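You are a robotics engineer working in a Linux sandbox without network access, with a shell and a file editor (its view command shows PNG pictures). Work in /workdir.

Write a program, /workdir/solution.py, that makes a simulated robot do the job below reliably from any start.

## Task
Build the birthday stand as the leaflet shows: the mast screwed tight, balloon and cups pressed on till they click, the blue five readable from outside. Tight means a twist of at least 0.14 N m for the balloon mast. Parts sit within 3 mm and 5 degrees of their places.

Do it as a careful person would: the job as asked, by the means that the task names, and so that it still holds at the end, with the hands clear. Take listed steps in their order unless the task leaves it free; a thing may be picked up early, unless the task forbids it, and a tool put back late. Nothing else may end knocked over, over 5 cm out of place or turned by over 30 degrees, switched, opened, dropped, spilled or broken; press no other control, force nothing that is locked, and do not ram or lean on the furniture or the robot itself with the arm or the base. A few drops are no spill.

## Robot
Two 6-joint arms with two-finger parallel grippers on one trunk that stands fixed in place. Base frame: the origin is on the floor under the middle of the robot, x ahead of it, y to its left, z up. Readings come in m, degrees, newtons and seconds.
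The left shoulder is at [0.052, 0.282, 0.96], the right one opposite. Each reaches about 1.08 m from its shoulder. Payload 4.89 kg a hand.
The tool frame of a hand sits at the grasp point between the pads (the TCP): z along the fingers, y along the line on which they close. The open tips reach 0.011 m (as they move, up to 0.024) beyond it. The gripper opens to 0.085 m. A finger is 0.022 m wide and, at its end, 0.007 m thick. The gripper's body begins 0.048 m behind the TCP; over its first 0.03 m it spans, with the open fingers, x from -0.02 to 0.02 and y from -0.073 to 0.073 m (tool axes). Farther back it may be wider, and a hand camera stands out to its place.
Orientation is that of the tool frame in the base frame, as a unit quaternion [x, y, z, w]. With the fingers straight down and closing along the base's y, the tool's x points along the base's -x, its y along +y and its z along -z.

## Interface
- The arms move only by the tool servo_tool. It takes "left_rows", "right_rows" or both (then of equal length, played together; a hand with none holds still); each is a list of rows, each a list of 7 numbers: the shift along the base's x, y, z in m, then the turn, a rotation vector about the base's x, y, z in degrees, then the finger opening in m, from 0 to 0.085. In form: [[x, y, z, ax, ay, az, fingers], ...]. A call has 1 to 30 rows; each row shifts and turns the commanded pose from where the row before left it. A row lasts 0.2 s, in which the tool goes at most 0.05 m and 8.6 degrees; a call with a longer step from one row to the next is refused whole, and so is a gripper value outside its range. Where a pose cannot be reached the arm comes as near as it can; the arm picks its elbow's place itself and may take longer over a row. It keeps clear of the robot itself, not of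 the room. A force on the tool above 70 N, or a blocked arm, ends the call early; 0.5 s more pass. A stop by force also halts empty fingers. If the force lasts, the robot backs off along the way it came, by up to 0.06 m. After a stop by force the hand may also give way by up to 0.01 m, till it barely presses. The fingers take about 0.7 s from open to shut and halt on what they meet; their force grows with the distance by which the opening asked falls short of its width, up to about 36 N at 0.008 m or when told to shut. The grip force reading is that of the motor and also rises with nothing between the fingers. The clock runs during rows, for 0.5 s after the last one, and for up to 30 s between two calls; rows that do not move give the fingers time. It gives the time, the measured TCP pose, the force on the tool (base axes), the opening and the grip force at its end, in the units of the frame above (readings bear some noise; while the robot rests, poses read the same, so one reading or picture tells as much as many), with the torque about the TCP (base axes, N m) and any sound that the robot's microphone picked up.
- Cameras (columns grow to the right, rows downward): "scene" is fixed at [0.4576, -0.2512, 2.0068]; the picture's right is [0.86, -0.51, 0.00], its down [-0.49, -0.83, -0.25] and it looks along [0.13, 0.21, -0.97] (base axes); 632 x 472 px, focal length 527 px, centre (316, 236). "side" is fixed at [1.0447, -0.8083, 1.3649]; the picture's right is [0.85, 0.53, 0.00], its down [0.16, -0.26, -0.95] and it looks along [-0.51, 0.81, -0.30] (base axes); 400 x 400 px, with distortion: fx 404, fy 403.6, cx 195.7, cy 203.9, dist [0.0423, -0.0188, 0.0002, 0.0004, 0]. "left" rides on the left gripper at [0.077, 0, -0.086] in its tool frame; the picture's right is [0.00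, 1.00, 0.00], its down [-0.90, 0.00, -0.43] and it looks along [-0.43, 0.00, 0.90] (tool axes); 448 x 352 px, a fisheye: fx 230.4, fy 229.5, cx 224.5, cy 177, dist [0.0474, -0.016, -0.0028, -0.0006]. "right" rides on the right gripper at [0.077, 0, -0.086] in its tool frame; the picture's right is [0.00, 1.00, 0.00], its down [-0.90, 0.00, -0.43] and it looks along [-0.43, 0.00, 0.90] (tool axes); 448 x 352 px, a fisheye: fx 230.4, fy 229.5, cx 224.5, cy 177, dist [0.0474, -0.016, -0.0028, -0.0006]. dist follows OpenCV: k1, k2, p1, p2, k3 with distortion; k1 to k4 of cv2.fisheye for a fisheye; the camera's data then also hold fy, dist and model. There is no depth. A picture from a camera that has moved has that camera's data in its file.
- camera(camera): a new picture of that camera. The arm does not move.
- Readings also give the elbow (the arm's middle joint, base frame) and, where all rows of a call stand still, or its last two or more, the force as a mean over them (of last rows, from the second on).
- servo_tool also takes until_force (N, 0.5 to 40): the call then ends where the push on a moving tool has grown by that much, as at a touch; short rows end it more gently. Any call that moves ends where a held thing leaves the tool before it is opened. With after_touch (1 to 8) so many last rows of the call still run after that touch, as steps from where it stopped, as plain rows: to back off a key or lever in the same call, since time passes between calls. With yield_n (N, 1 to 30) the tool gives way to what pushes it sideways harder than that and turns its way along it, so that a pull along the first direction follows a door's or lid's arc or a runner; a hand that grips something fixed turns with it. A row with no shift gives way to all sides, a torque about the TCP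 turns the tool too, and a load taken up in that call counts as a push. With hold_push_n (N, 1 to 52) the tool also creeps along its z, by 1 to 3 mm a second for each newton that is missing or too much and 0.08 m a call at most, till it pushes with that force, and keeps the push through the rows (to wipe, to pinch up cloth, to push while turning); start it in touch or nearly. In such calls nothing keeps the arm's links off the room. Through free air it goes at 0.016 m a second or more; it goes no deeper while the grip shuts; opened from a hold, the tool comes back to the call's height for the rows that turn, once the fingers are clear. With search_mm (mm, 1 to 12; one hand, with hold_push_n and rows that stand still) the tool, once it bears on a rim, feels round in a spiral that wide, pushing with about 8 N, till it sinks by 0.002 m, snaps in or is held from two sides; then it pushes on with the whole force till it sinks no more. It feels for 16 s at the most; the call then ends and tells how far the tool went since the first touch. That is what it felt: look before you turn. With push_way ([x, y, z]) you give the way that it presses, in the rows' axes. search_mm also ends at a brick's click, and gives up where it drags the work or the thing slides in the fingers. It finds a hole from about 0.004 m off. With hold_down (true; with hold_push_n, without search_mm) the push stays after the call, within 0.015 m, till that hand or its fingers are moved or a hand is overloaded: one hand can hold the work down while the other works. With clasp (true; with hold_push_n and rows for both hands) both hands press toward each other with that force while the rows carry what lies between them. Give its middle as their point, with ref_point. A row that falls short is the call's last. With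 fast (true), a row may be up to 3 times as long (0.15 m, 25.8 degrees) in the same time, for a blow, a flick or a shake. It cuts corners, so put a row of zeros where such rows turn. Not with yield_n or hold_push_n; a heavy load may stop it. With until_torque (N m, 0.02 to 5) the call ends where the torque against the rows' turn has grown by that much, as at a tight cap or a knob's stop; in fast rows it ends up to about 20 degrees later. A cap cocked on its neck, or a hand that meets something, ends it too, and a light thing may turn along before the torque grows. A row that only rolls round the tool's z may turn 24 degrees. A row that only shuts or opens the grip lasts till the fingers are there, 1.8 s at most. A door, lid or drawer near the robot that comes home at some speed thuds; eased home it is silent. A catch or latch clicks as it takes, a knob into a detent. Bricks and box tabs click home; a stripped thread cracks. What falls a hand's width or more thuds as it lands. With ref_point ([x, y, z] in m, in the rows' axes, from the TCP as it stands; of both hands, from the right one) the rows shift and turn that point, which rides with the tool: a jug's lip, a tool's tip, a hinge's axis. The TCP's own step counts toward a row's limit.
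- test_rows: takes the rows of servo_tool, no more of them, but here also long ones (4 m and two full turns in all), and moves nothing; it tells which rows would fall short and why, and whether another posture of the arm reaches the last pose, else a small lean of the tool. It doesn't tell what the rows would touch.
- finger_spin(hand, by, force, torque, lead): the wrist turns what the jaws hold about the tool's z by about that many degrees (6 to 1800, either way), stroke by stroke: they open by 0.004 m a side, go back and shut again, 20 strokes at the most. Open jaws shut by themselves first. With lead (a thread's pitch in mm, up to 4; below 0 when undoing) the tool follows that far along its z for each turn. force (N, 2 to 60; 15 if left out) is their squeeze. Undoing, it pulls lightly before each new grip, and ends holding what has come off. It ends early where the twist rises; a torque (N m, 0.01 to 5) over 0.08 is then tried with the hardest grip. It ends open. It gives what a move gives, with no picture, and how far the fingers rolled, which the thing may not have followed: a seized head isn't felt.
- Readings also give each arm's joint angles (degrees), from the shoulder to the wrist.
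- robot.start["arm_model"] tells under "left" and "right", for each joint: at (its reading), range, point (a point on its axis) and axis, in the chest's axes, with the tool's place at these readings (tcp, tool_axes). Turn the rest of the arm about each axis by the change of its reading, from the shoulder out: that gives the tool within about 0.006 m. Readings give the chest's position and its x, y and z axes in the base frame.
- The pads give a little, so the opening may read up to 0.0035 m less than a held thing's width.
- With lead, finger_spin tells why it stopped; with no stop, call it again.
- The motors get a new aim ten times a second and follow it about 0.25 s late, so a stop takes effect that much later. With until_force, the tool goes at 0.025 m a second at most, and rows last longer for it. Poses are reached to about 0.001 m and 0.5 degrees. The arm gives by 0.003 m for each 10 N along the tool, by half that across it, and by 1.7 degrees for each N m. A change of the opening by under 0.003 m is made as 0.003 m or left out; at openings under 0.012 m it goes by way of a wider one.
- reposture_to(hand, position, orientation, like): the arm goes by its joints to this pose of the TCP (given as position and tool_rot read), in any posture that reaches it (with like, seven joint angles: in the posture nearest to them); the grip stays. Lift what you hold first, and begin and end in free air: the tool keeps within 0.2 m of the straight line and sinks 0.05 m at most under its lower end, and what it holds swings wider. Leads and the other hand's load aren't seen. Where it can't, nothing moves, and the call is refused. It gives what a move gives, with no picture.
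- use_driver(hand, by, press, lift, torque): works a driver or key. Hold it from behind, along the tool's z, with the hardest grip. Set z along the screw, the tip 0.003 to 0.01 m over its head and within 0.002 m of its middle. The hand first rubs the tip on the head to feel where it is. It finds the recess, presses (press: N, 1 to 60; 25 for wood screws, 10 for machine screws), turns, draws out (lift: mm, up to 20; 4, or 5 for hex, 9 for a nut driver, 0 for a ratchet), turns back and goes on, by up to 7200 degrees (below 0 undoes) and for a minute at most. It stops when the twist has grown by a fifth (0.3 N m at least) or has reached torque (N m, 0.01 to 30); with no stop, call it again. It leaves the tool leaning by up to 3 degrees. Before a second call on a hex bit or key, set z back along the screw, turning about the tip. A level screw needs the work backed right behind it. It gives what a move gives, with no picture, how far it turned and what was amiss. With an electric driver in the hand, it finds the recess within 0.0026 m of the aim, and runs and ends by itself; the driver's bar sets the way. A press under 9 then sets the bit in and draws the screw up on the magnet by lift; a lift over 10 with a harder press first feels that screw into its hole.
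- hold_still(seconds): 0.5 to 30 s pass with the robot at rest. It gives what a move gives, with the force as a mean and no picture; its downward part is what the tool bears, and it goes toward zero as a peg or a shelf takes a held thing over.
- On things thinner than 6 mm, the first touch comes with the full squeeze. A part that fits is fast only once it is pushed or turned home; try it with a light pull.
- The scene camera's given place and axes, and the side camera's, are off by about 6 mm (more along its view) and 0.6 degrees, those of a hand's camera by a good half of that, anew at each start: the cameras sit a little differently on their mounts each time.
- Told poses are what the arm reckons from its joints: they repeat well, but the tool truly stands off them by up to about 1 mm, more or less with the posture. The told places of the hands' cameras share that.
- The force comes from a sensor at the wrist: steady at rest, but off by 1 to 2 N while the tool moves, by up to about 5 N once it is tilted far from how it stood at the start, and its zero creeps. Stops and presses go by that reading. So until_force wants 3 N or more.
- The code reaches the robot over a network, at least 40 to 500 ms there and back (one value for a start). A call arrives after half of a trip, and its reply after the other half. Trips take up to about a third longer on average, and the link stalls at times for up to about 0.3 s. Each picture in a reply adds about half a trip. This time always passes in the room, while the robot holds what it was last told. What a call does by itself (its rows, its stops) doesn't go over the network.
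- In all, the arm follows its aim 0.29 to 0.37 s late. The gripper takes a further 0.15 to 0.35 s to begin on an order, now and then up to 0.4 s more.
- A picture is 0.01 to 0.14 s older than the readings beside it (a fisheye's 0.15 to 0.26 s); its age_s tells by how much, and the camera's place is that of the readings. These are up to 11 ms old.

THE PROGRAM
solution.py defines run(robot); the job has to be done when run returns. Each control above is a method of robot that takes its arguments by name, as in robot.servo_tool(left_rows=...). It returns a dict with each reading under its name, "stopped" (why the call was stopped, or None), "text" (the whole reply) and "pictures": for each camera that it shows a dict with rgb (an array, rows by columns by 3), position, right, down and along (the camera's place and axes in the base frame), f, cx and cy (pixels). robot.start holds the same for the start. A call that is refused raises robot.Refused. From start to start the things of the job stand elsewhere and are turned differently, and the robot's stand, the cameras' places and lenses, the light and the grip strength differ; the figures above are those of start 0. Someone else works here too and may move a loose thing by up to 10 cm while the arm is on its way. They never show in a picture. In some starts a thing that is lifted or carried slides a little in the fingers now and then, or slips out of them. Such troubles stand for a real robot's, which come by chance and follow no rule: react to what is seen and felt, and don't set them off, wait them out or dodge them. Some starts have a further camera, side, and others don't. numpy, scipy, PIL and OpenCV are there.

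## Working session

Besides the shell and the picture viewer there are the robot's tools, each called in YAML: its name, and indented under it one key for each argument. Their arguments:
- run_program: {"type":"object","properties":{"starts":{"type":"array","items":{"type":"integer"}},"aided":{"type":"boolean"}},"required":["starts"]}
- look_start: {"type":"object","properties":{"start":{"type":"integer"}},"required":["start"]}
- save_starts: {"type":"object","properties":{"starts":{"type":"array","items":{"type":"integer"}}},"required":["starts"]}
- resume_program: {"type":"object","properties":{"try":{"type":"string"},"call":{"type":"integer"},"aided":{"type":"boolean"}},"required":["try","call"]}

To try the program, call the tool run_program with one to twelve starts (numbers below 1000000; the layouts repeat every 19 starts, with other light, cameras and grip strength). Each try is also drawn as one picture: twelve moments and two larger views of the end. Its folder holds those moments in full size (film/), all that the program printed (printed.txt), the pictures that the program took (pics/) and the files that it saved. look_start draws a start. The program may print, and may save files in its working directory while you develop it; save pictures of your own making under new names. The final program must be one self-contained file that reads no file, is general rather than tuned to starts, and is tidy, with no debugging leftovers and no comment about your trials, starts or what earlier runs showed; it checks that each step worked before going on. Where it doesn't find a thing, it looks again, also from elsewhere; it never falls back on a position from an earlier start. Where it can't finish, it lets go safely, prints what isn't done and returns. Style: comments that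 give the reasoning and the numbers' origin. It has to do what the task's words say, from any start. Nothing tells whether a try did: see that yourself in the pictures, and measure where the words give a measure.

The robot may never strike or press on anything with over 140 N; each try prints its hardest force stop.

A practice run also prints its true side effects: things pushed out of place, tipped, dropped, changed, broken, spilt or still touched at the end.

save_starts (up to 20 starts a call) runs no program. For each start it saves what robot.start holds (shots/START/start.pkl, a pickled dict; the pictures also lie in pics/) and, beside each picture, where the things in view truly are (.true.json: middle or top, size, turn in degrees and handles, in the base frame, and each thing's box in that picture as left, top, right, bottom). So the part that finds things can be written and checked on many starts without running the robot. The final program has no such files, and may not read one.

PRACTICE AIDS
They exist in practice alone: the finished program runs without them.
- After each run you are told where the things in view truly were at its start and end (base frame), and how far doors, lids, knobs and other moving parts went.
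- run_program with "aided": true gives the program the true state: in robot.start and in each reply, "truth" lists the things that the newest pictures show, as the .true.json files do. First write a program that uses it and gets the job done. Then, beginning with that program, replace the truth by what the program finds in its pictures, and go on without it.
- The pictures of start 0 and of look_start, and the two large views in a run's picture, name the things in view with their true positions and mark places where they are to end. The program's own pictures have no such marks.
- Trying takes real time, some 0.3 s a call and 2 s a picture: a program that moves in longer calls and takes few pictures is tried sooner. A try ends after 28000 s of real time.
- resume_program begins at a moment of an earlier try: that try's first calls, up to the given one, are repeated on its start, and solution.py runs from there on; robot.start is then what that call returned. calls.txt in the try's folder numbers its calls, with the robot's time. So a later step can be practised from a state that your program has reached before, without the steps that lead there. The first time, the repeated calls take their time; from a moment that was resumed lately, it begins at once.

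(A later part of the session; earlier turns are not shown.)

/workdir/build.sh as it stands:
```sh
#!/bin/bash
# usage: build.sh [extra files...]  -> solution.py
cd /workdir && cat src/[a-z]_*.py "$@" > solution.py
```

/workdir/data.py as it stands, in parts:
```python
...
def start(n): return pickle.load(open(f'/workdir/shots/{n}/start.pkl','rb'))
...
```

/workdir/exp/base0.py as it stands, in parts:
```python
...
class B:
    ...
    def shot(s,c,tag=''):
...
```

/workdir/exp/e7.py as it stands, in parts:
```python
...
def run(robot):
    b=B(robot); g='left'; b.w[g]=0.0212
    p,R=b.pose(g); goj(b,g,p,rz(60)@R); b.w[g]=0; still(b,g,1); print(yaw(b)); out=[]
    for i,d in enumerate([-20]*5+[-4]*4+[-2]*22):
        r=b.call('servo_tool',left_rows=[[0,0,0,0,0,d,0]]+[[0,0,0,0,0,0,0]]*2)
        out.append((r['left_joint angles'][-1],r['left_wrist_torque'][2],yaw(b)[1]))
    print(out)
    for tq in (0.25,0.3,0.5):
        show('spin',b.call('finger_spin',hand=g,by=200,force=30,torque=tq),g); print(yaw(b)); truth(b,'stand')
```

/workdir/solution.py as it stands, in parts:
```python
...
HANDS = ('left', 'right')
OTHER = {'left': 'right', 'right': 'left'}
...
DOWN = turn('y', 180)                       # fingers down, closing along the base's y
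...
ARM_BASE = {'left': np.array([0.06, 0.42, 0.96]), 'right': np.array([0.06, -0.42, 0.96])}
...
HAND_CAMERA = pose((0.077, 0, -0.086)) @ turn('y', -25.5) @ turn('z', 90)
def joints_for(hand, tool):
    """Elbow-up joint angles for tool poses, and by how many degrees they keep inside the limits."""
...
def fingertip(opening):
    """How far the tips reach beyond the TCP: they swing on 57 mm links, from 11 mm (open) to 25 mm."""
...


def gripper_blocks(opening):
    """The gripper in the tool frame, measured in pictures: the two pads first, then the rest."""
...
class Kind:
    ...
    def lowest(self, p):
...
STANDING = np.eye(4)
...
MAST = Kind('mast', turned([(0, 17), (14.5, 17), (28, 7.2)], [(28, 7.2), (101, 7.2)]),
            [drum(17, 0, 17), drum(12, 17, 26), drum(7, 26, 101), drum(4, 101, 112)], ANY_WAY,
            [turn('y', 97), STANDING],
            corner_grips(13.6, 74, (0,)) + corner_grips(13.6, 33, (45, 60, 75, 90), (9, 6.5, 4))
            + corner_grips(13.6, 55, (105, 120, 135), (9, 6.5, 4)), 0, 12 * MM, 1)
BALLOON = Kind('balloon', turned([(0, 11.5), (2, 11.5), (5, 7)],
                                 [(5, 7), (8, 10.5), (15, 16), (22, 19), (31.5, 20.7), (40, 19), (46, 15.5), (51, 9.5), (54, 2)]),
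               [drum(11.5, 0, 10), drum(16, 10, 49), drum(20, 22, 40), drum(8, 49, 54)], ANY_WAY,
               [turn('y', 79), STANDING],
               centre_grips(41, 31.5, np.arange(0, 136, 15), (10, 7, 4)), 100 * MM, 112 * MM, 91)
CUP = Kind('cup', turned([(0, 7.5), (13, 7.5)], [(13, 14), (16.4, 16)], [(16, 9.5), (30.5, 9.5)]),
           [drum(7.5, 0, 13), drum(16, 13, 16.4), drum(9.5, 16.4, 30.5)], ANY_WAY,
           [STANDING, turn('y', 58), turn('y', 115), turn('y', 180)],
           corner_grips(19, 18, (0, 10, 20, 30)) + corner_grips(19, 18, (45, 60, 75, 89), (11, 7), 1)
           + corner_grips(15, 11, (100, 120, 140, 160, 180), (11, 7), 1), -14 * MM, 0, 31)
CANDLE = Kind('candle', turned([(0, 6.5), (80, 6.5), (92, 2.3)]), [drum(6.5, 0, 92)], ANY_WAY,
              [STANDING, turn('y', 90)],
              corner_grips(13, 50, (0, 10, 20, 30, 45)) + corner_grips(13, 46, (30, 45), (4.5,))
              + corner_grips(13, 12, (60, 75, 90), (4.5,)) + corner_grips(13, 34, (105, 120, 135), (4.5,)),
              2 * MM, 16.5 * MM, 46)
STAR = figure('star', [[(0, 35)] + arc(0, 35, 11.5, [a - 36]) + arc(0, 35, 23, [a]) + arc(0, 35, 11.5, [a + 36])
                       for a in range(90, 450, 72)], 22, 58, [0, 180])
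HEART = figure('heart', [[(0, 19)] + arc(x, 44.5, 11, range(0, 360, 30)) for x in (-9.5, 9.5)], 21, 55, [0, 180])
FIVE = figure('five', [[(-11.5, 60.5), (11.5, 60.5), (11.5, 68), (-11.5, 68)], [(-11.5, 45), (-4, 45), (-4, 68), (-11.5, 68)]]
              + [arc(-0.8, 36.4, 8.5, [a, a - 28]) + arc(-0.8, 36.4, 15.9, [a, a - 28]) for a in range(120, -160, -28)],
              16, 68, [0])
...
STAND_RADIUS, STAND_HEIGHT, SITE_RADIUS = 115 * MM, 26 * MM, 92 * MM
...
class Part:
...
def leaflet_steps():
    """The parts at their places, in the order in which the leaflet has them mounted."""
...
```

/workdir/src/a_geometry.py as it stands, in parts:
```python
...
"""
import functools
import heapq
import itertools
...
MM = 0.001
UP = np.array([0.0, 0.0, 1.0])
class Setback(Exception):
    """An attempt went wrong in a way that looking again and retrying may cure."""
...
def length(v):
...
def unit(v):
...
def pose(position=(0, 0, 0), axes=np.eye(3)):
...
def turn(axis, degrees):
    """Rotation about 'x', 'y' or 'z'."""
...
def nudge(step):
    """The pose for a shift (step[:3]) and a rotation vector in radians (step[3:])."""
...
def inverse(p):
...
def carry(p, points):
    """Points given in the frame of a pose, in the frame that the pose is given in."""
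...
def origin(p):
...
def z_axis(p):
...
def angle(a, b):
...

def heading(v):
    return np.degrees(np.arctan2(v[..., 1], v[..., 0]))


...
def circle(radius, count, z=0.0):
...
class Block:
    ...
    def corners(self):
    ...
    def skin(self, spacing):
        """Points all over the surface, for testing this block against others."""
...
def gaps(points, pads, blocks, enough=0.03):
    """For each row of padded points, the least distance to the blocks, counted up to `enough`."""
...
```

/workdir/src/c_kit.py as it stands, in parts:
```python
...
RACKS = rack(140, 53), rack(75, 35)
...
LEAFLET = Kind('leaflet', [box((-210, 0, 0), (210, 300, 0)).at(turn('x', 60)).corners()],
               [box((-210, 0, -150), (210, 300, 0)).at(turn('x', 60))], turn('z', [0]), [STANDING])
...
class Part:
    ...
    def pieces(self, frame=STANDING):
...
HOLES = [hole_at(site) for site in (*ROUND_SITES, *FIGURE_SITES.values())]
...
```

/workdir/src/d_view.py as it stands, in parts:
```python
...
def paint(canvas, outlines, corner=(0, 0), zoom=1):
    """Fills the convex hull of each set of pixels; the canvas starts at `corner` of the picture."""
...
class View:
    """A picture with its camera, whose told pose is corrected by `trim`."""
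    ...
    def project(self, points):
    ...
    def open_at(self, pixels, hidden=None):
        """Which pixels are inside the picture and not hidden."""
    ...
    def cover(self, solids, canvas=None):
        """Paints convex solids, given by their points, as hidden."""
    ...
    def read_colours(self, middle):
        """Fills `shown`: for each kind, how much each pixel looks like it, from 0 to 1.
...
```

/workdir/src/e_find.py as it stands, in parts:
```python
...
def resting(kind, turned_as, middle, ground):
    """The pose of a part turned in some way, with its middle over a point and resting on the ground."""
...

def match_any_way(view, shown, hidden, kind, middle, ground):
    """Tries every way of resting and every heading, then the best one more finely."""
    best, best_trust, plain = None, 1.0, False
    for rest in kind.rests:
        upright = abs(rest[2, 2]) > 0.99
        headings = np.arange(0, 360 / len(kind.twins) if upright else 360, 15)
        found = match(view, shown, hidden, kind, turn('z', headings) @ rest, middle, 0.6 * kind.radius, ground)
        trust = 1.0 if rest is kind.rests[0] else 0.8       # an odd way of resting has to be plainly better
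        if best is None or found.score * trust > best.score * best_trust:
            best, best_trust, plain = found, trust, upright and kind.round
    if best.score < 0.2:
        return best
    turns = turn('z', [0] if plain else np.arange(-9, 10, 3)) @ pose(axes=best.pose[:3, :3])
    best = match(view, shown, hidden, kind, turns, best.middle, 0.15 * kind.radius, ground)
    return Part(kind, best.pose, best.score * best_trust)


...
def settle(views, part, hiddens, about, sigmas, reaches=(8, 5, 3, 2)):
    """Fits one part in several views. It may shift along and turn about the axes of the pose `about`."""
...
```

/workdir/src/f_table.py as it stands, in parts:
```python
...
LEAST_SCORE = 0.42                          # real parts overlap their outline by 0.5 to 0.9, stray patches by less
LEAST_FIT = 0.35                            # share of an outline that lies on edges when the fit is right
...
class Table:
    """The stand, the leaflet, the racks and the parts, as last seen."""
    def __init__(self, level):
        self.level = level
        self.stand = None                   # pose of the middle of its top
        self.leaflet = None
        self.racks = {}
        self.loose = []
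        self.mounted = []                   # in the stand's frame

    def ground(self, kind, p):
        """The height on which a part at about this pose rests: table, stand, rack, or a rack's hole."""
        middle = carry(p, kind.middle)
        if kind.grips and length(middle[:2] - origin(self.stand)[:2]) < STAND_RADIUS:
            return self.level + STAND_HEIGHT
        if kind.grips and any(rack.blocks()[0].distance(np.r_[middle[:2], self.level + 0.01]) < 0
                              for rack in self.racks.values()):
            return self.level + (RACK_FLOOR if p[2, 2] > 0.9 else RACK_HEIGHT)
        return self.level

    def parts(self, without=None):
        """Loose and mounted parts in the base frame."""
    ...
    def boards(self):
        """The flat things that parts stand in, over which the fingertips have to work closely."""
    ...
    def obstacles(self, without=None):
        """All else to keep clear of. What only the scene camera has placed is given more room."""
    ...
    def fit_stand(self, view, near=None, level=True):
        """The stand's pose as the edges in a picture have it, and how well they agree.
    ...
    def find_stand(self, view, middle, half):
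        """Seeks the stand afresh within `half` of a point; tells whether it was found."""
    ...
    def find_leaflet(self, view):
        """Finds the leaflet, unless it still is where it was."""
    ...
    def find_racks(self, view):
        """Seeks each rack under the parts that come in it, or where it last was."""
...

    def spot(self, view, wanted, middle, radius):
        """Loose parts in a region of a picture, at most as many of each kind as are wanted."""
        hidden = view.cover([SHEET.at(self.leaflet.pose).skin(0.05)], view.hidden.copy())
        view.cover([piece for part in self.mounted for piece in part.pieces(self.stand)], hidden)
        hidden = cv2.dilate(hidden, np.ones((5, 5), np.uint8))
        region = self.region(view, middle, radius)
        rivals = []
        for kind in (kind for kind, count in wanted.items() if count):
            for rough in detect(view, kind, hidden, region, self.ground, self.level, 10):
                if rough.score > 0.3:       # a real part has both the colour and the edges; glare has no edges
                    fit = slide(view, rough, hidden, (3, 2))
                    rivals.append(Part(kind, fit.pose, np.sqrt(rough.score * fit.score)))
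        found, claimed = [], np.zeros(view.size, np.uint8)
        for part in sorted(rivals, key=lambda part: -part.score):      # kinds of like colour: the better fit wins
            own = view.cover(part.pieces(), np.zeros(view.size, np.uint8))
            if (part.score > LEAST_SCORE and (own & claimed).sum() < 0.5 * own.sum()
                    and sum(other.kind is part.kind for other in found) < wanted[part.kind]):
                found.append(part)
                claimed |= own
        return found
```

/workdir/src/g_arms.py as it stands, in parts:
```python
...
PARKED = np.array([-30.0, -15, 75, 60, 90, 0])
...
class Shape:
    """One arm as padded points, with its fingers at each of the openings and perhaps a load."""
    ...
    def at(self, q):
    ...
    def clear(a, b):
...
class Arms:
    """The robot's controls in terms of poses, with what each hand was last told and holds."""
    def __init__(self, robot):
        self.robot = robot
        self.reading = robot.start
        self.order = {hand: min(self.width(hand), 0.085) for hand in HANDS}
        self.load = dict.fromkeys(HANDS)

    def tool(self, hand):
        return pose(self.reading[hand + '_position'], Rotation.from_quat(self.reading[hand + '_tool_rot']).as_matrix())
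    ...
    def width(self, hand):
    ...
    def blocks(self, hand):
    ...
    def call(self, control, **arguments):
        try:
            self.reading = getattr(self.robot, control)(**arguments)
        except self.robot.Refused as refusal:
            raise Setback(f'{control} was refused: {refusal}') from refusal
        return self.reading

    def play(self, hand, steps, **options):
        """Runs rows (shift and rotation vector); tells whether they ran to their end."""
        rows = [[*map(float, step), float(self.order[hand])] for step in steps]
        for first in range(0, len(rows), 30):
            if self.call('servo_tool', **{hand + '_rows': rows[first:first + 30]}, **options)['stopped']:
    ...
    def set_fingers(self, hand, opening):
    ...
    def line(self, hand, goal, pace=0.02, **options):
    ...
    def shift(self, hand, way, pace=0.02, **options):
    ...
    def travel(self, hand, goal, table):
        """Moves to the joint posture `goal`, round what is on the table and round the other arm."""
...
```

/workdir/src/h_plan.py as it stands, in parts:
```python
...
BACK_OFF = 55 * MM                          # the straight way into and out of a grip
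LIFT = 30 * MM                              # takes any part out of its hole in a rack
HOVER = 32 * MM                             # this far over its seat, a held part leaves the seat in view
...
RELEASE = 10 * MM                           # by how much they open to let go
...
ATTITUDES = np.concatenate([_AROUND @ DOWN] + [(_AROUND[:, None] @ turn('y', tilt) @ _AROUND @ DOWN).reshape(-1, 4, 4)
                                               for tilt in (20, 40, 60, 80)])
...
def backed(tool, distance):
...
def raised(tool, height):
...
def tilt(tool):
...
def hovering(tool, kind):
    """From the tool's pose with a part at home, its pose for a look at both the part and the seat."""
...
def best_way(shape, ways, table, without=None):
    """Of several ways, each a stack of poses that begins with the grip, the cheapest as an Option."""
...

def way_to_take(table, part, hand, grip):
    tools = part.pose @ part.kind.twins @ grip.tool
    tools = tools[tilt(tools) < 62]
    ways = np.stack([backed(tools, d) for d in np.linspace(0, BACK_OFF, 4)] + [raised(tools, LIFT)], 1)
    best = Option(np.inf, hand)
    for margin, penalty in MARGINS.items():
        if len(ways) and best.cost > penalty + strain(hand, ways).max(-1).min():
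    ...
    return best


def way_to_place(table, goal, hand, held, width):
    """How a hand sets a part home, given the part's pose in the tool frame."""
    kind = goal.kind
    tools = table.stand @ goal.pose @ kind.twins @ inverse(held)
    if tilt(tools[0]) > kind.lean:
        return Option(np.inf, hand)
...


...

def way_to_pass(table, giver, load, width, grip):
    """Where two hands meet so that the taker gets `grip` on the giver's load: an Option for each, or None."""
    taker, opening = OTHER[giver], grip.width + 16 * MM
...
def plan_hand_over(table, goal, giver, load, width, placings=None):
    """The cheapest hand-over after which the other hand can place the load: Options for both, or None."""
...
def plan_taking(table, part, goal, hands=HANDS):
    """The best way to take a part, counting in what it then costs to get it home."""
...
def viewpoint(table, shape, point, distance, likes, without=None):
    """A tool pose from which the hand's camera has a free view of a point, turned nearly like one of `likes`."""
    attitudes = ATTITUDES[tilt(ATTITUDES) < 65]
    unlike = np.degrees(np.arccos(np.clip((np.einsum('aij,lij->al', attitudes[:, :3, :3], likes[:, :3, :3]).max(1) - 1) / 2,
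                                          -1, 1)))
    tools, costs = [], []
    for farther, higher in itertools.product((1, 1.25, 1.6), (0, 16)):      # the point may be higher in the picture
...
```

```bash
cd /workdir; python3 - <<'E'
def sub(f,a,b):
    s=open(f).read(); assert s.count(a)==1,(f,a,s.count(a)); open(f,'w').write(s.replace(a,b))
f='src/h_plan.py'
sub(f,'''def way_to_take(table, part, hand, grip):
    tools = part.pose @ part.kind.twins @ grip.tool
    tools = tools[tilt(tools) < 62]
''','''def nearest(tools, tool):
    """Of like poses, those within 20 degrees of an earlier choice, if there is one."""
    return tools if tool is None else tools[swing(tools, tool) < max(20, swing(tools, tool).min() + 1)]


def way_to_take(table, part, hand, grip, like=None):
    tools = nearest(part.pose @ part.kind.twins @ grip.tool, like)
    tools = tools[tilt(tools) < 62]
''')
sub(f,'''def way_to_place(table, goal, hand, held, width):''','''def way_to_place(table, goal, hand, held, width, like=None):''')
sub(f,'''    tools = table.stand @ goal.pose @ kind.twins @ inverse(held)
    if tilt(tools[0]) > kind.lean:''','''    tools = nearest(table.stand @ goal.pose @ kind.twins @ inverse(held), like)
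    if tilt(tools[0]) > kind.lean + (0 if like is None else 8):     # a measured hold is never quite the planned one''')
sub(f,'''    unlike = np.degrees(np.arccos(np.clip((np.einsum('aij,lij->al', attitudes[:, :3, :3], likes[:, :3, :3]).max(1) - 1) / 2,
                                          -1, 1)))
''','''    unlike = swing(attitudes[:, None], likes).min(1)
''')
sub(f,'''def way_to_pass(''','''def way_to_press(table, goal, hand):
    """How the shut fingertips come down on top of a part that is at its place."""
    top = goal.kind.body[:, 2].max() + fingertip(0)
    tools = table.stand @ goal.pose @ pose(top * UP) @ ATTITUDES[tilt(ATTITUDES) < 1]
    return best_way(Shape(hand, [0]), np.stack([tools, raised(tools, LIFT)], 1), table, goal)


def way_to_put_down(table, hand, load, width):
    """How a hand lays its load on the table, at a free spot between the stand and where parts came from."""
    kind, middle = load.kind, origin(table.stand)
    spots = np.array([spot for end in table.emptied for spot in np.linspace(end, middle, 8)[:4]])
    spots[:, 2] = table.level
    room = gaps(spots[:, None], kind.radius, table.boards() + table.obstacles(), 0.05)
    rests = [resting(kind, turn('z', a) @ rest, spots[room.argmax()], table.ground)
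             for rest in kind.rests[:2] for a in range(0, 360, 30)]
    tools = (np.array(rests)[:, None] @ kind.twins @ inverse(load.pose)).reshape(-1, 4, 4)
    tools = raised(tools[tilt(tools) < 62], 3 * MM)
    return best_way(Shape(hand, [width, width + RELEASE]), np.stack([tools, raised(tools, LIFT), backed(tools, BACK_OFF)], 1), table)


def way_to_pass(''')
sub('src/a_geometry.py','''def heading(v):''','''def swing(a, b):
    """The angle of the turn that takes one pose's axes to the other's."""
    return np.degrees(np.arccos(np.clip(((a[..., :3, :3] * b[..., :3, :3]).sum((-1, -2)) - 1) / 2, -1, 1)))


def heading(v):''')
f='src/f_table.py'
sub(f,'''        self.mounted = []                   # in the stand's frame
''','''        self.mounted = []                   # in the stand's frame
        self.phantoms = []                  # seen from afar, but not there on a closer look
        self.emptied = []                   # points from which parts were taken
''')
sub(f,'''    def spot(self, view, wanted, middle, radius):
        """Loose parts in a region of a picture, at most as many of each kind as are wanted."""
''','''    def spot(self, view, kinds, middle, radius):
        """The loose parts of some kinds in a region of a picture, the surest first."""
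''')
sub(f,"for kind in (kind for kind, count in wanted.items() if count):","for kind in kinds:")
sub(f,'''                    rivals.append(Part(kind, fit.pose, np.sqrt(rough.score * fit.score)))
''','''                    doubts = sum(other.kind is kind and length(other.middle - fit.middle) < 15 * MM
                                 for other in self.phantoms if view.fisheye is None)
                    rivals.append(Part(kind, fit.pose, np.sqrt(rough.score * fit.score) * 0.6 ** doubts))
''')
sub(f,'''            if (part.score > LEAST_SCORE and (own & claimed).sum() < 0.5 * own.sum()
                    and sum(other.kind is part.kind for other in found) < wanted[part.kind]):
                found.append(part)
                claimed |= own
        return found
''','''            if part.score > LEAST_SCORE and (own & claimed).sum() < 0.5 * own.sum():
                found.append(part)
                claimed |= own
        return found

    def note(self, found, wanted):
        """Takes in newly seen parts. Those seen earlier stay until more of their kind are known than there are."""
        earlier = [old for old in self.loose if all(length((old.middle - new.middle)[:2]) > 20 * MM for new in found)]
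        self.loose = [part for kind, count in wanted.items()
                      for part in [part for part in found + earlier if part.kind is kind][:count]]
''')
E
cat > src/i_eyes.py <<'E'


# ---------------------------------------------------------------------------------------------
# Looking
# ---------------------------------------------------------------------------------------------

WORK_RADIUS = 0.55                          # parts are sought this far round the stand
CLOSE = 0.17                                # from this far a hand camera has about 1.4 pixels to the mm
# Roll and lean of the tool for calibrating: rolls show up a camera's sideways error, leans that along the tool.
CALIBRATION_TURNS = ((-110, -20), (-40, 20), (30, -20), (100, 20))


class Eyes:
    """Takes pictures and keeps the table's record, with the corrections found for each camera's told pose."""

    def __init__(self, arms, table):
        self.arms, self.table = arms, table
        self.trim = dict.fromkeys(('scene', *HANDS), np.eye(4))

    def park(self, hands=HANDS):
        for hand in hands:
            self.arms.travel(hand, PARKED, self.table)

    def move(self, hand, tool):
        self.arms.travel(hand, joints_for(hand, tool)[0], self.table)

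    def look(self, camera, middle):
        """A picture of the table round a point, with the robot's own arms marked as hiding it."""
        if camera in HANDS:
            self.arms.rest(camera)          # the arm is 0.37 s late and a picture up to 0.26 s old
        view = View(self.arms.robot.camera(camera=camera)['pictures'][camera], self.trim[camera])
        for hand in HANDS:
            if hand == camera:
                view.cover([b.at(self.arms.tool(hand)).skin(15 * MM) for b in gripper_blocks(self.arms.width(hand))[:-1]])
            else:
                view.cover([b.at(STANDING, 2 * MM if camera in HANDS else 10 * MM).corners() for b in self.arms.blocks(hand)])
        view.read_colours(np.r_[middle[:2], self.table.level])
        return view

    def look_from(self, hand, point, distance, likes=_AROUND @ DOWN, without=None):
        shape = Shape(hand, [self.arms.width(hand)], self.arms.load[hand])
        self.move(hand, viewpoint(self.table, shape, point, distance, likes, without))
        return self.look(hand, point)

    def survey(self, wanted):
        """Brings the record up to date from the scene camera, with both arms out of its way."""
        table = self.table
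        self.park()
        # Before the stand is known, the search takes in all that both arms can reach.
        middle, half = (np.array([0.65, 0, 0]), 0.35) if table.stand is None else (origin(table.stand), 0.13)
        view = self.look('scene', middle)
        known = table.stand
        if known is not None and table.fit_stand(view)[1] > LEAST_FIT:
            table.stand = known             # the hand cameras placed it better than this one can
        elif not table.find_stand(view, middle, half) and known is None:
            raise Setback('the stand is not to be seen')
        table.find_leaflet(view)
        if table.leaflet is None:
            raise Setback('the leaflet is not to be seen')
        table.note(table.spot(view, wanted, origin(table.stand), WORK_RADIUS), wanted)
        table.find_racks(view)

    def sweep(self, kind, wanted):
        """Goes over the table with the hand cameras until a part of the kind is seen."""
        for point in origin(self.table.stand) + np.r_[[[0, 0, 0]], circle(0.26, 8)]:
            hand = HANDS[int(point[1] < 0)]
            if self.table.leaflet.blocks()[0].distance(point) > 0.05:
                self.park([OTHER[hand]])
                try:
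                    view = self.look_from(hand, point, 0.3)
                except Setback:
                    continue
                self.table.note(self.table.spot(view, wanted, point, 0.2), wanted)
                if any(part.kind is kind for part in self.table.loose):
                    return
        raise Setback(f'no {kind.name} is to be seen')

    def calibrate(self):
        """Finds the stand's true place and the errors of the hand cameras' mounts from views all round it."""
        table, shots = self.table, []
        for hand in HANDS:
            self.park([OTHER[hand]])
            outward = heading(origin(table.stand) - ARM_BASE[hand])
            for roll, lean in CALIBRATION_TURNS:
                like = turn('z', [outward + roll]) @ turn('y', lean) @ DOWN
                view = self.look_from(hand, origin(table.stand), 0.26, like)
                if table.find_stand(view, origin(table.stand), 0.06):
                    sites = np.array([origin(hole.pose) for hole in HOLES])
                    pixels = view.project(carry(table.fit_stand(view, level=False)[0], sites))
                    shots.append((hand, view, sites[view.open_at(pixels)], pixels[view.open_at(pixels)]))
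        if any(sum(shot[0] == hand for shot in shots) < 3 for hand in HANDS):
            raise Setback('the hand cameras lost sight of the stand')

        def placed(x):
            return dict(zip(HANDS, map(nudge, (x[:6], x[6:12])))), table.stand @ nudge([*x[12:15], 0, 0, x[15]])

        def misses(x):
            trims, stand = placed(x)
            errors = [view.project(carry(view.pose @ inverse(view.told @ trims[hand]) @ stand, sites)) - pixels
                      for hand, view, sites, pixels in shots]
            return np.r_[np.concatenate(errors).ravel() / 0.4, x / sigmas]

        sigmas = np.array(([3.5 * MM] * 3 + [np.radians(0.4)] * 3) * 2 + [0.02] * 4)   # the mounts' stated scatter
        fit = least_squares(misses, np.zeros(16), x_scale=sigmas, loss='soft_l1')
        if np.percentile(np.abs(fit.fun), 90) > 3:
            raise Setback('the views of the stand disagree')
        trims, stand = placed(fit.x)
        self.trim.update(trims)
        table.set_level(origin(stand)[2] - STAND_HEIGHT)
        # The scene camera is then shifted so that it has the stand in the same place.
        self.park()
        view = self.look('scene', origin(stand))
        if not table.find_stand(view, origin(stand), 0.05):
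            raise Setback('the stand has been moved')
        self.trim['scene'] = inverse(view.told) @ pose(origin(stand) - origin(table.stand)) @ view.pose
        table.stand = stand

    def refind_stand(self, hand):
        for distance in (0.24, 0.34):
            view = self.look_from(hand, origin(self.table.stand), distance)
            if self.arms.load[hand]:
                view.cover(self.arms.load[hand].pieces(self.arms.tool(hand)))
            if self.table.find_stand(view, origin(self.table.stand), 0.12):
                return
        raise Setback('the stand is not where it was')

    def confirm(self, view, part, wanted):
        """Finds a part again in a close view, and gives it as seen there."""
        table = self.table
        table.loose.remove(part)
        found = table.spot(view, wanted, part.middle, 0.02 + part.kind.radius)
        table.note(found, wanted)
        found = [new for new in found if new.kind is part.kind and new in table.loose]
        if not found:
            table.phantoms.append(part)
            raise Setback(f'the {part.kind.name} is not where it was seen')
        return min(found, key=lambda new: length(new.middle - part.middle))

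    def locate(self, views, part):
        """A loose part's pose from two close views, in the first of which it has been found."""
        table, kind = self.table, part.kind
        hiddens = [table.hidden(view, part.middle, part) for view in views]
        # The first view fixes the line of sight that it lies on; the second says where along that line.
        sight = unit(part.middle - origin(views[0].pose))
        guesses = [Part(kind, pose(d * sight) @ part.pose) for d in np.arange(-30, 31, 2) * MM]
        fit = max(guesses, key=lambda guess: overlap(views[1], guess, hiddens[1]))
        fit = settle(views, fit, hiddens, pose(fit.middle), [3 * MM] * 3 + [4, 4, 10])
        table.loose.remove(part)
        if min(fit.score / LEAST_FIT, overlap(views[1], fit, hiddens[1]) / LEAST_SCORE) < 1:
            raise Setback(f'the two views of the {kind.name} disagree')
        table.loose.append(fit)
        return fit

    def measure_load(self, hand, views):
        """Finds how the load sits between the pads, which leave it free to slide and pivot along them."""
        load, tool = self.arms.load[hand], self.arms.tool(hand)
        about = tool @ pose((0, 0, fingertip(self.arms.width(hand)) - 6 * MM))
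        hiddens = [view.hidden for view in views]
        wobble = 4 if load.kind is BALLOON else 0.5         # flat pads square up all but a ball
        fit = settle(views, Part(load.kind, tool @ load.pose), hiddens, about, [2 * MM, 0.3 * MM, 1.5 * MM, wobble, 3, wobble])
        if fit.score < LEAST_FIT:
            raise Setback(f'the {load.kind.name} is not as expected in the fingers')
        self.arms.load[hand] = Part(load.kind, inverse(tool) @ fit.pose)
        for view in views:
            view.cover(fit.pieces())

    def seen_home(self, view, goal):
        """Whether a picture shows a part at its place: it may only be higher, or askew, if it is not home."""
        stand, quality = self.table.fit_stand(view, carry(self.table.stand, goal.middle))
        if quality > LEAST_FIT:
            self.table.stand = stand
        home = Part(goal.kind, self.table.stand @ goal.pose)
        hidden = self.table.hidden(view, home.middle, goal)
        fit = settle([view], home, [hidden], home.pose, [0.5 * MM, 0.5 * MM, 3 * MM, 2, 2, 2])
        return (fit.score > LEAST_FIT and length(fit.middle - home.middle) < 3 * MM
                and angle(z_axis(fit.pose), UP) < 5)
E
cat > src/j_build.py <<'E'


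# ---------------------------------------------------------------------------------------------
# Building
# ---------------------------------------------------------------------------------------------

TABLE_GUESS = 0.96                          # the arms' own mounting height, until the table is measured
TOUCH = 4                                   # N; the force reading wanders by 1 to 2 N while the tool moves
PRESS = {CUP: 24, BALLOON: 13}              # N; cups click at about 14 N and the balloon at about 7
THREAD_PITCH = 1.25                         # mm, the usual one for an 8 mm stud
TWISTS = (0.2, 0.18, 0.16)                  # N m, over the 0.14 asked; the pads slip on the mast at 0.21 or so
DOWNWARD = [0, 0, -1]
ATTEMPTS = 8                                # for any one step


class Builder:
    def __init__(self, robot):
        self.arms, self.table = Arms(robot), Table(TABLE_GUESS)
        self.eyes = Eyes(self.arms, self.table)
        self.steps = leaflet_steps()

    def undone(self):
        return [goal for goal in self.steps if goal not in self.table.mounted]

    def wanted(self):
        return collections.Counter(goal.kind for goal in self.undone())

    def holder(self):
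        return next((hand for hand in HANDS if self.arms.load[hand]), None)

    def persist(self, action, *arguments):
        for _ in range(ATTEMPTS):
            try:
                return action(*arguments)
            except Setback as setback:
                print(f'Trying again: {setback}.')
                self.check_loads()
        raise Setback('too many attempts have failed')

    def check_loads(self):
        """Forgets a load that is no longer between the fingers."""
        for hand in HANDS:
            if self.arms.load[hand]:
                self.arms.rest(hand)
                if self.arms.width(hand) < 4 * MM:
                    self.arms.load[hand] = None

    def get_bearings(self):
        self.eyes.survey(self.wanted())
        self.eyes.calibrate()

    # Taking a part

    def choose(self, goal):
        """The loose part that is easiest to bring to a place, and the way to take it."""
        self.eyes.survey(self.wanted())
        if not any(part.kind is goal.kind for part in self.table.loose):
            self.eyes.sweep(goal.kind, self.wanted())
        plans = [(part, plan_taking(self.table, part, goal)) for part in self.table.loose if part.kind is goal.kind]
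        return min(plans, key=lambda plan: min(plan[1].cost, 99) + 4 * (1 - plan[0].score))

    def take(self, goal):
        arms, eyes, table = self.arms, self.eyes, self.table
        part, way = self.choose(goal)
        hand = way.hand if way.cost < np.inf else HANDS[int(part.middle[1] < 0)]
        eyes.park([OTHER[hand]])
        # The first look is along the line on which the fingers will close, across the second.
        across = np.arange(0, 360, 30) if way.tool is None else heading(way.tool[:3, 1]) + np.array([0, 180])
        arms.set_fingers(hand, 0.085)
        views = [eyes.look_from(hand, part.middle, CLOSE, turn('z', across) @ turn('y', -15) @ DOWN, part)]
        part = eyes.confirm(views[0], part, self.wanted())
        way = self.feasible(plan_taking(table, part, goal, [hand]), f'take the {part.kind.name}')
        arms.set_fingers(hand, way.opening)
        eyes.move(hand, backed(way.tool, BACK_OFF))
        views.append(eyes.look(hand, part.middle))
        part = eyes.locate(views, part)
        way = self.feasible(way_to_take(table, part, hand, way.grip, way.tool), f'take the {part.kind.name}')
        table.loose.remove(part)
        self.grasp(way, part)
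        table.emptied.append(part.middle)
        upright = part.pose[2, 2] > 0.9     # then it may stand in a hole, and comes out along its axis
        if not arms.shift(hand, LIFT * (z_axis(part.pose) if upright else UP), 8 * MM):
            raise Setback(f'lifting the {part.kind.name} was stopped: {arms.reading["stopped"]}')
        return hand

    @staticmethod
    def feasible(way, deed):
        if way.cost == np.inf:
            raise Setback(f'no clear way to {deed}')
        return way

    def grasp(self, way, part):
        """Goes straight in, shuts, and checks by the width that the part is held as planned."""
        arms, hand = self.arms, way.hand
        arms.set_fingers(hand, way.opening)
        arms.line(hand, backed(way.tool, BACK_OFF - 10 * MM))
        arms.line(hand, way.tool, 5 * MM, until_force=TOUCH + 2)
        if length(origin(arms.tool(hand)) - origin(way.tool)) < 3 * MM:
            arms.set_fingers(hand, 0.0)
            if abs(arms.width(hand) - way.grip.width) < 3 * MM:
                arms.load[hand] = Part(part.kind, inverse(arms.tool(hand)) @ way.tool @ inverse(way.grip.tool))
                return
            arms.set_fingers(hand, way.opening)
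        arms.line(hand, backed(way.tool, BACK_OFF))
        raise Setback(f'the grip on the {part.kind.name} missed')

    def let_go(self, hand):
        """Opens a little and draws back along the fingers."""
        self.arms.load[hand] = None
        self.arms.set_fingers(hand, self.arms.width(hand) + RELEASE)
        self.arms.line(hand, backed(self.arms.tool(hand), BACK_OFF), 12 * MM)

    def put_down(self, hand):
        way = way_to_put_down(self.table, hand, self.arms.load[hand], self.arms.width(hand))
        if way.cost < np.inf:
            self.eyes.move(hand, raised(way.tool, LIFT))
        self.arms.shift(hand, -0.3 * UP, 3 * MM, until_force=TOUCH)
        self.let_go(hand)

    def hand_over(self, giver, goal):
        arms, eyes = self.arms, self.eyes
        meeting = plan_hand_over(self.table, goal, giver, arms.load[giver], arms.width(giver))
        if meeting is None:
            self.put_down(giver)
            raise Setback(f'the {goal.kind.name} has to be taken anew')
        give, take = meeting
        before = give.tool @ arms.load[giver].pose
        eyes.move(giver, give.tool)
        arms.set_fingers(take.hand, take.opening)
        eyes.move(take.hand, backed(take.tool, BACK_OFF))
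        eyes.measure_load(giver, [eyes.look(hand, origin(self.table.stand)) for hand in HANDS])
        part = Part(goal.kind, arms.tool(giver) @ arms.load[giver].pose)
        take.tool = part.pose @ inverse(before) @ take.tool
        self.grasp(take, part)
        self.let_go(giver)
        return take.hand

    # Setting it home

    def aim(self, hand, goal):
        """Hovers by the seat and measures part and stand in one picture; gives the tool's pose at home."""
        arms, eyes, table = self.arms, self.eyes, self.table
        way, refound = way_to_place(table, goal, hand, arms.load[hand].pose, arms.width(hand)), False
        for _ in range(4):
            before = self.feasible(way, f'place the {goal.kind.name}').tool
            eyes.move(hand, hovering(before, goal.kind))
            seat = origin(table.stand @ goal.pose)
            view = eyes.look(hand, origin(table.stand))
            eyes.measure_load(hand, [view])
            stand, quality = table.fit_stand(view, seat)
            if quality > LEAST_FIT:
                table.stand = stand
            elif not refound:
                eyes.refind_stand(hand)
            way = way_to_place(table, goal, hand, arms.load[hand].pose, arms.width(hand), before)
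            if (quality > LEAST_FIT or refound) and way.cost < np.inf and length(origin(way.tool - before)) < 5 * MM:
                return way.tool
            refound = refound or quality <= LEAST_FIT
        raise Setback(f'the {goal.kind.name} and its seat do not keep still')

    def lower(self, hand, kind, home):
        """Lowers the load till it bears, feeling for the hole if that is on its rim; gives the height still to go."""
        arms, depth = self.arms, kind.entry - kind.seat
        short = lambda: origin(arms.tool(hand) - home)[2]
        arms.line(hand, raised(home, depth + HOVER / 2))
        arms.line(hand, raised(home, depth + 4 * MM), 8 * MM)
        arms.line(hand, raised(home, -3 * MM), 2 * MM, until_force=TOUCH)
        if short() > depth - 3.5 * MM:
            arms.rest(hand, 3, hold_push_n=8, search_mm=4, push_way=DOWNWARD)
        if short() > depth - 3 * MM:
            arms.shift(hand, HOVER * UP)
            raise Setback(f'the {kind.name} did not find its seat')
        return short()

    def push(self, hand, force):
        """Presses straight down; tells whether something clicked."""
        self.arms.rest(hand, 3, hold_push_n=force, push_way=DOWNWARD)
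        return self.arms.clicked()

    def press_home(self, hand, goal):
        """Presses on a part with the shut fingertips; tells whether it clicked or is down at its height."""
        way = self.feasible(way_to_press(self.table, goal, hand), f'press on the {goal.kind.name}')
        self.arms.set_fingers(hand, 0.0)
        self.eyes.move(hand, raised(way.tool, LIFT))
        self.arms.line(hand, raised(way.tool, -2 * MM), 2 * MM, until_force=TOUCH)
        home = self.push(hand, PRESS.get(goal.kind, 8) + 4) or origin(self.arms.tool(hand) - way.tool)[2] < 1.2 * MM
        self.arms.line(hand, raised(way.tool, BACK_OFF))
        return home

    def screw(self, hand):
        """Spins the mast down; tells whether the twist at the wrist then reached one of those asked for."""
        for twist, by in zip(TWISTS, (1620, 360, 360)):     # it is home after three and a half turns
            reply = self.arms.call('finger_spin', hand=hand, by=by, force=15, torque=twist, lead=THREAD_PITCH)
            self.arms.order[hand] = self.arms.width(hand)
            if 'torque asked for' in (reply['stopped'] or ''):
                return True
        return False

    def mount(self, goal):
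        arms, table, kind = self.arms, self.table, goal.kind
        hand = self.holder() or self.take(goal)
        if way_to_place(table, goal, hand, arms.load[hand].pose, arms.width(hand)).cost == np.inf:
            hand = self.hand_over(hand, goal)
        self.eyes.park([OTHER[hand]])
        home = self.aim(hand, goal)
        arms.heard.clear()
        short = self.lower(hand, kind, home)
        if kind is MAST:
            done = self.screw(hand)
        elif kind in PRESS:
            done = arms.clicked() or self.push(hand, PRESS[kind])
        else:
            if short > 2 * MM:
                self.push(hand, 8)
            done = origin(arms.tool(hand) - home)[2] < 2 * MM
        self.let_go(hand)
        table.mounted.append(goal)
        seen = self.eyes.seen_home(self.eyes.look(hand, origin(table.stand)), goal)
        if not done and kind is not MAST:
            done = self.press_home(hand, goal)
        print('MOUNTED', kind.name, done, seen, short)
        if not done:
            table.mounted.remove(goal)
            raise Setback(f'the {kind.name} is not home')

    def build(self):
        self.persist(self.get_bearings)
        while self.undone():
            self.persist(self.mount, self.undone()[0])


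def run(robot):
    builder = Builder(robot)
    try:
        builder.build()
    except Setback as setback:
        print(f'Giving up: {setback}.')
    if builder.holder():
        builder.put_down(builder.holder())
    builder.eyes.park()
    print('Not done:', [goal.kind.name for goal in builder.undone()])
E
python3 - <<'E'
def sub(f,a,b):
    s=open(f).read(); assert s.count(a)==1,(f,a,s.count(a)); open(f,'w').write(s.replace(a,b))
sub('/workdir/src/a_geometry.py','import functools\n','import collections\nimport functools\n')
f='/workdir/src/g_arms.py'
sub(f,"        self.load = dict.fromkeys(HANDS)\n","        self.load = dict.fromkeys(HANDS)\n        self.heard = []\n")
sub(f,'''from refusal
        return self.reading
''','''from refusal
        self.heard.append(str(self.reading.get('heard')))
        return self.reading

    def clicked(self):
        return any(word in sound for sound in self.heard for word in ('snap', 'click'))
''')
sub('/workdir/src/f_table.py','''    def ground(self''','''    def set_level(self, level):
        """Corrects the table's height. What was placed by the old one has to be seen anew."""
        self.leaflet.pose = pose((level - self.level) * UP) @ self.leaflet.pose
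        self.level, self.racks, self.loose = level, {}, []

    def ground(self''')
sub('/workdir/src/e_find.py','''def match_any_way(''','''def overlap(view, part, hidden):
    """The same score for a part at a given pose."""
    outlines = [view.project(piece) for piece in part.pieces()]
    pixels = np.concatenate(outlines)
    low = np.clip(pixels.min(0) - 6, 0, np.array(view.size[::-1]) - 1).astype(int)
    high = np.maximum(pixels.max(0).astype(int) + 7, low + 1)
    window = np.s_[low[1]:high[1], low[0]:high[0]]
    seen = hidden[window] == 0
    inside = paint(np.zeros(seen.shape, np.uint8), outlines, low)
    halo = cv2.dilate(inside, np.ones((9, 9), np.uint8)) - inside
    colour = view.shown[part.kind.name][window] * seen
    return float((colour * inside).sum() / ((inside * seen).sum() + (colour * halo).sum() + 30))


def match_any_way(''')
E
cat > exp/dbg.py <<'E'


# ---- development harness (not part of the program) ----
import pickle as _pk, time as _tm, traceback as _tb
np.set_printoptions(precision=4, suppress=True, linewidth=160)
_LOG = []
_KINDS = {k.name: k for k in (MAST, BALLOON, CUP, CANDLE, STAR, HEART, FIVE)}
_NM = {'birthday stand': 'stand', 'birthday candle': 'candle', 'wooden five': 'five', 'wooden heart': 'heart', 'wooden star': 'star', 'candle cup': 'cup', 'balloon mast': 'mast', 'wooden balloon': 'balloon'}
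class _Spy:
    def __init__(s, robot):
        s.r, s.start, s.Refused, s.n, s.truth, s.npic, s.t = robot, robot.start, robot.Refused, 0, [], 0, 0
    def __getattr__(s, name):
        def f(**k):
            r = getattr(s.r, name)(**k); s.n += 1
            if name == 'camera':
                s.truth = r.get('truth', []); s.pic = r['pictures'][k['camera']]
            else:
                s.t = r['t']; h = k.get('hand') or ('left' if 'left_rows' in k else 'right')
                opts = {a: b for a, b in k.items() if not a.endswith('rows') and a != 'push_way'}
                if opts or r['stopped'] or r.get('heard'):
                    print(f'   #{s.n} t{r["t"]:.0f} {h[0]} {opts} p{np.array(r[h + "_position"])} F{r[h + "_force"]} w{r[h + "_gripper_width"]}', r.get('heard', ''), (r['stopped'] or '').split(': ', 1)[-1][:60], r.get('fingers rolled', ''))
            return r
        return f
def _P(p): return None if p is None else (p.kind.name, p.pose.copy(), p.score)
def _state(e):
    t = e.table
    return dict(level=t.level, stand=None if t.stand is None else t.stand.copy(), leaflet=_P(t.leaflet), racks={RACKS.index(k): v.pose for k, v in t.racks.items()},
                loose=[_P(p) for p in t.loose], mounted=[_P(p) for p in t.mounted], trim=dict(e.trim), reading={k: v for k, v in e.arms.reading.items() if k not in ('pictures', 'text', 'truth')},
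                load={h: _P(p) for h, p in e.arms.load.items()})
def _near(spy, part):
    c = [t for t in spy.truth if _NM.get(t['name']) == part.kind.name]
    if not c: return ''
    mid = carry(part.pose, (part.kind.skin.min(0) + part.kind.skin.max(0)) / 2 * [0, 0, 1])
    t = min(c, key=lambda t: length(np.array(t['centre']) - mid))
    return f"err {np.round((mid - t['centre']) * 1000, 1)} tilt {angle(z_axis(part.pose), UP):.1f}/{t.get('tilt', 0)} yaw {heading(part.pose[:3, 0]):.0f}/{t['yaw']}"
def _wrap(cls, name, after):
    old = getattr(cls, name)
    def new(self, *a, **k):
        e = self if cls is Eyes else self.eyes
        enc = lambda x: ('view', x.index) if isinstance(x, View) else ('part', _P(x)) if isinstance(x, Part) else [enc(y) for y in x] if isinstance(x, list) else None if isinstance(x, (dict, Kind, Option)) else x
        rec = dict(what=name, n=e.arms.robot.n, state=_state(e), args=[enc(x) for x in a]); _LOG.append(rec)
        r = old(self, *a, **k); rec['ok'] = True
        after(self, r, rec, e.arms.robot, *a); return r
    setattr(cls, name, new)
def _look(e, v, rec, spy, *a):
    v.index = len(_LOG) - 1; rec.update(pic=spy.pic, truth=spy.truth)
def _stand_err(e, spy):
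    t = [t for t in spy.truth if 'stand' in t['name']]
    return f"stand {np.round((origin(e.table.stand)[:2] - t[0]['centre'][:2]) * 1000, 1)} {heading(e.table.stand[:3, 0]) - t[0]['yaw']:.1f}" if t else ''
_wrap(Eyes, 'look', _look)
_wrap(Eyes, 'survey', lambda e, r, rec, spy, *a: print(f'#{spy.n} t{spy.t:.0f} survey', ' '.join(f'{p.kind.name[:3]}{p.score * 100:.0f}' for p in e.table.loose), len(e.table.racks), _stand_err(e, spy)))
_wrap(Eyes, 'calibrate', lambda e, r, rec, spy: print('calibrated', e.table.level, _stand_err(e, spy), {h: np.round(origin(t) * 1000, 1) for h, t in e.trim.items()}))
_wrap(Eyes, 'confirm', lambda e, r, rec, spy, *a: print(f' #{spy.n} confirm {r.kind.name} {r.score:.2f}', _near(spy, r)))
_wrap(Eyes, 'locate', lambda e, r, rec, spy, *a: print(f' #{spy.n} locate {r.score:.2f}', _near(spy, r)))
def _ml(e, r, rec, spy, hand, *a):
    p = Part(e.arms.load[hand].kind, e.arms.tool(hand) @ e.arms.load[hand].pose); d = inverse(rec['state']['load'][hand][1]) @ e.arms.load[hand].pose
    print(f' #{spy.n} in {hand} moved {np.round(origin(d) * 1000, 1)} {swing(d, STANDING):.1f}', _near(spy, p))
_wrap(Eyes, 'measure_load', _ml)
_wrap(Eyes, 'seen_home', lambda e, r, rec, spy, v, g: print(f' #{spy.n} seen_home {r}', _near(spy, Part(g.kind, e.table.stand @ g.pose)), _stand_err(e, spy)))
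_wrap(Builder, 'aim', lambda b, r, rec, spy, *a: print(f' #{spy.n} aimed tilt {tilt(r):.0f}', _stand_err(b.eyes, spy)))
_run = run
def run(robot):
    t0 = _tm.time()
    try:
        _run(_Spy(robot))
    except Exception:
        _tb.print_exc(file=__import__('sys').stdout)
    _pk.dump(_LOG, open('log.pkl', 'wb')); print('real', round(_tm.time() - t0))
E
./build.sh exp/dbg.py; python3 -m pyflakes solution.py 2>/dev/null | head; python3 -c "import ast;ast.parse(open('/workdir/solution.py').read())"; python3 -c "
import json;print(json.load(open('/workdir/shots/3/pics/000_scene.true.json'))['things'][:3])"
```

```text
[{'name': 'birthday stand', 'centre': [0.611, -0.033, 0.989], 'size': [0.23, 0.23, 0.038], 'yaw': -44.0, 'tilt': 0, 'foot_top_z': [0.97, 1.008], 'box': [260, 191, 380, 310]}, {'name': 'birthday candle', 'centre': [0.391, 0.056, 1.021], 'size': [0.013, 0.013, 0.092], 'yaw': -45.0, 'tilt': 0, 'foot_top_z': [0.975, 1.067], 'box': [214, 327, 229, 335]}, {'name': 'birthday candle', 'centre': [0.431, 0.095, 1.021], 'size': [0.013, 0.013, 0.092], 'yaw': -45.0, 'tilt': 0, 'foot_top_z': [0.975, 1.067], 'box': [206, 296, 220, 307]}]
```

```bash
cd /workdir; cat > fake.py <<'E'
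"""Kinematic stand-in with flat-shaded pictures, for dry runs: python3 fake.py START"""
import sys,pickle,time
exec(compile(open('/workdir/solution.py').read(),'solution.py','exec'))
import json,glob
K={k.name:k for k in (MAST,BALLOON,CUP,CANDLE,STAR,HEART,FIVE)}
COL=dict(mast=(235,225,200),balloon=(130,60,150),cup=(215,160,30),candle=(215,120,90),star=(220,180,30),heart=(190,40,30),five=(50,90,170))
class Fake:
    class Refused(Exception): pass
    def __init__(s,n):
        s.start=pickle.load(open(f'/workdir/shots/{n}/start.pkl','rb')); s.r=dict(s.start); s.t=0
        t=[t for f in glob.glob(f'/workdir/shots/{n}/pics/*.true.json') for t in json.load(open(f))['things'] if 'stand' in t['name']][0]
        s.stand=pose(np.r_[t['centre'][:2],0.996])@turn('z',t['yaw']); s.leaf=pickle.load(open(f'/tmp/leaf{n}.pkl','rb'))
        s.racks=[Part(RACKS[i],p) for i,p in pickle.load(open(f'/tmp/racks{n}.pkl','rb')).items()]
        s.parts=[Part(K[k],p) for k,p in pickle.load(open(f'/tmp/loose{n}.pkl','rb'))]; s.held={}; s.hook=lambda *a:None
    def tool(s,h): return pose(s.r[h+'_position'],Rotation.from_quat(s.r[h+'_tool_rot']).as_matrix())
    def camera(s,camera):
        p=dict(s.start['pictures'][camera])
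        if camera!='scene':
            c=s.tool(camera)@HAND_CAMERA; p.update(position=origin(c),right=c[:3,0],down=c[:3,1],along=c[:3,2])
        v=View(p); im=np.zeros(v.size+(3,),np.uint8); im[:]=(190,145,90)
        def fill(pts,col):
            if ((pts-origin(v.pose))@z_axis(v.pose)>0.02).all(): cv2.fillConvexPoly(im,cv2.convexHull((v.project(pts)*16).astype(np.int32)),col,cv2.LINE_AA,4)
        for r in s.racks: fill(r.pieces()[0],(120,75,50))
        fill(carry(s.stand,circle(0.115,60)),(160,120,72))
        for h in HOLES: fill(h.pieces(s.stand)[0],(60,40,25))
        L=s.leaf@turn('x',60); fill(carry(s.leaf,LEAFLET.pieces[0]),(235,225,205))
        for x in np.arange(-0.18,0.19,0.03):
            for y in np.arange(0.03,0.29,0.03): fill(carry(L,circle(0.004,6)+[x,y,0]),(40,40,40))
        for q in sorted(s.parts,key=lambda q:-length(q.middle-origin(v.pose))):
            for pc in q.pieces(): fill(pc,COL[q.kind.name])
        p['rgb']=im; return dict(pictures={camera:p})
    def floor(s,q):
        if q.pose[2,2]>0.9 and length((origin(q.pose)-origin(s.stand))[:2])<0.11: return 0.996+q.kind.seat
        return origin(q.pose)[2]-q.kind.lowest(q.pose)+0.969
    def finger_spin(s,hand,**k):
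        s.held.pop(hand,0); s.r=dict(s.r,stopped='the twist at the wrist rose to the torque asked for'); s.r[hand+'_gripper_width']=0.0212; return s.r
    def servo_tool(s,**k):
        s.r=dict(s.r,stopped=None,heard='snap' if k.get('hold_push_n',0)>20 else '')
        for h in HANDS:
            for row in k.get(h+'_rows',[]):
                assert np.linalg.norm(row[:3])<=0.05 and np.linalg.norm(row[3:6])<=8.6 and 0<=row[6]<=0.085,row
                s.r[h+'_position']=np.array(s.r[h+'_position'])+row[:3]
                s.r[h+'_tool_rot']=(Rotation.from_rotvec(row[3:6],degrees=True)*Rotation.from_quat(s.r[h+'_tool_rot'])).as_quat()
                s.r[h+'_joint angles']=list(joints_for(h,s.tool(h))[0]); s.t+=0.2; T=s.tool(h)
                if row[6]>0: s.held.pop(h,0)
                elif h not in s.held and s.r[h+'_gripper_width']>0:
                    for q in s.parts:
                        if min(b.distance(carry(T,[0,0,0.02])) for b in q.blocks())<0.004: s.held[h]=(q,inverse(T)@q.pose,min(q.kind.grips,key=lambda g:abs(angle(z_axis(g.tool),UP)-angle(z_axis(T),z_axis(q.pose)))).width)
                s.r[h+'_gripper_width']=s.held[h][2] if h in s.held else row[6]
                if h in s.held:
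                    q=s.held[h][0]; q.pose=T@s.held[h][1]; d=s.floor(q)-origin(q.pose)[2]
                    if d>0 and 'until_force' in k: q.pose=pose(d*UP)@q.pose; s.r[h+'_position']=s.r[h+'_position']+d*UP; s.r['stopped']='force'; break
        s.t+=0.7; s.r['t']=s.t; s.hook(s,k)
        return s.r
if __name__=='__main__':
    import os; os.chdir('/tmp'); run(Fake(int(sys.argv[1])))
E
timeout 550 python3 fake.py 2 2>&1 | grep -v '^   #' | cut -c1-200 | head -70
```

```text
#3 t5 survey mas89 bal91 cup89 cup89 cup89 cup88 cup88 sta87 hea89 fiv87 can86 can84 can83 can83 2 
Trying again: the hand cameras lost sight of the stand.
#30 t49 survey mas89 bal91 cup89 cup89 cup89 cup88 cup88 sta88 hea88 fiv87 can86 can85 can84 can84 2 
Trying again: the hand cameras lost sight of the stand.
#57 t94 survey mas89 bal91 cup89 cup89 cup89 cup88 cup88 sta88 hea88 fiv87 can86 can85 can84 can84 2 
Trying again: the hand cameras lost sight of the stand.
#84 t138 survey mas89 bal91 cup89 cup89 cup89 cup88 cup88 sta88 hea88 fiv87 can86 can85 can84 can84 2 
Trying again: the hand cameras lost sight of the stand.
#111 t182 survey mas89 bal91 cup89 cup89 cup89 cup88 cup88 sta88 hea88 fiv87 can86 can85 can84 can84 2 
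Trying again: the hand cameras lost sight of the stand.
#138 t227 survey mas89 bal91 cup89 cup89 cup89 cup88 cup88 sta88 hea88 fiv87 can86 can85 can84 can84 2 
Trying again: the hand cameras lost sight of the stand.
#165 t271 survey mas89 bal91 cup89 cup89 cup89 cup88 cup88 sta88 hea88 fiv87 can86 can85 can84 can84 2 
Trying again: the hand cameras lost sight of the stand.
#192 t316 survey mas89 bal91 cup89 cup89 cup89 cup88 cup88 sta88 hea88 fiv87 can86 can85 can84 can84 2 
Trying again: the hand cameras lost sight of the stand.
Giving up: too many attempts have failed.
Not done: ['mast', 'balloon', 'cup', 'cup', 'cup', 'cup', 'cup', 'star', 'heart', 'five', 'candle', 'candle', 'candle', 'candle', 'candle']
real 37
```

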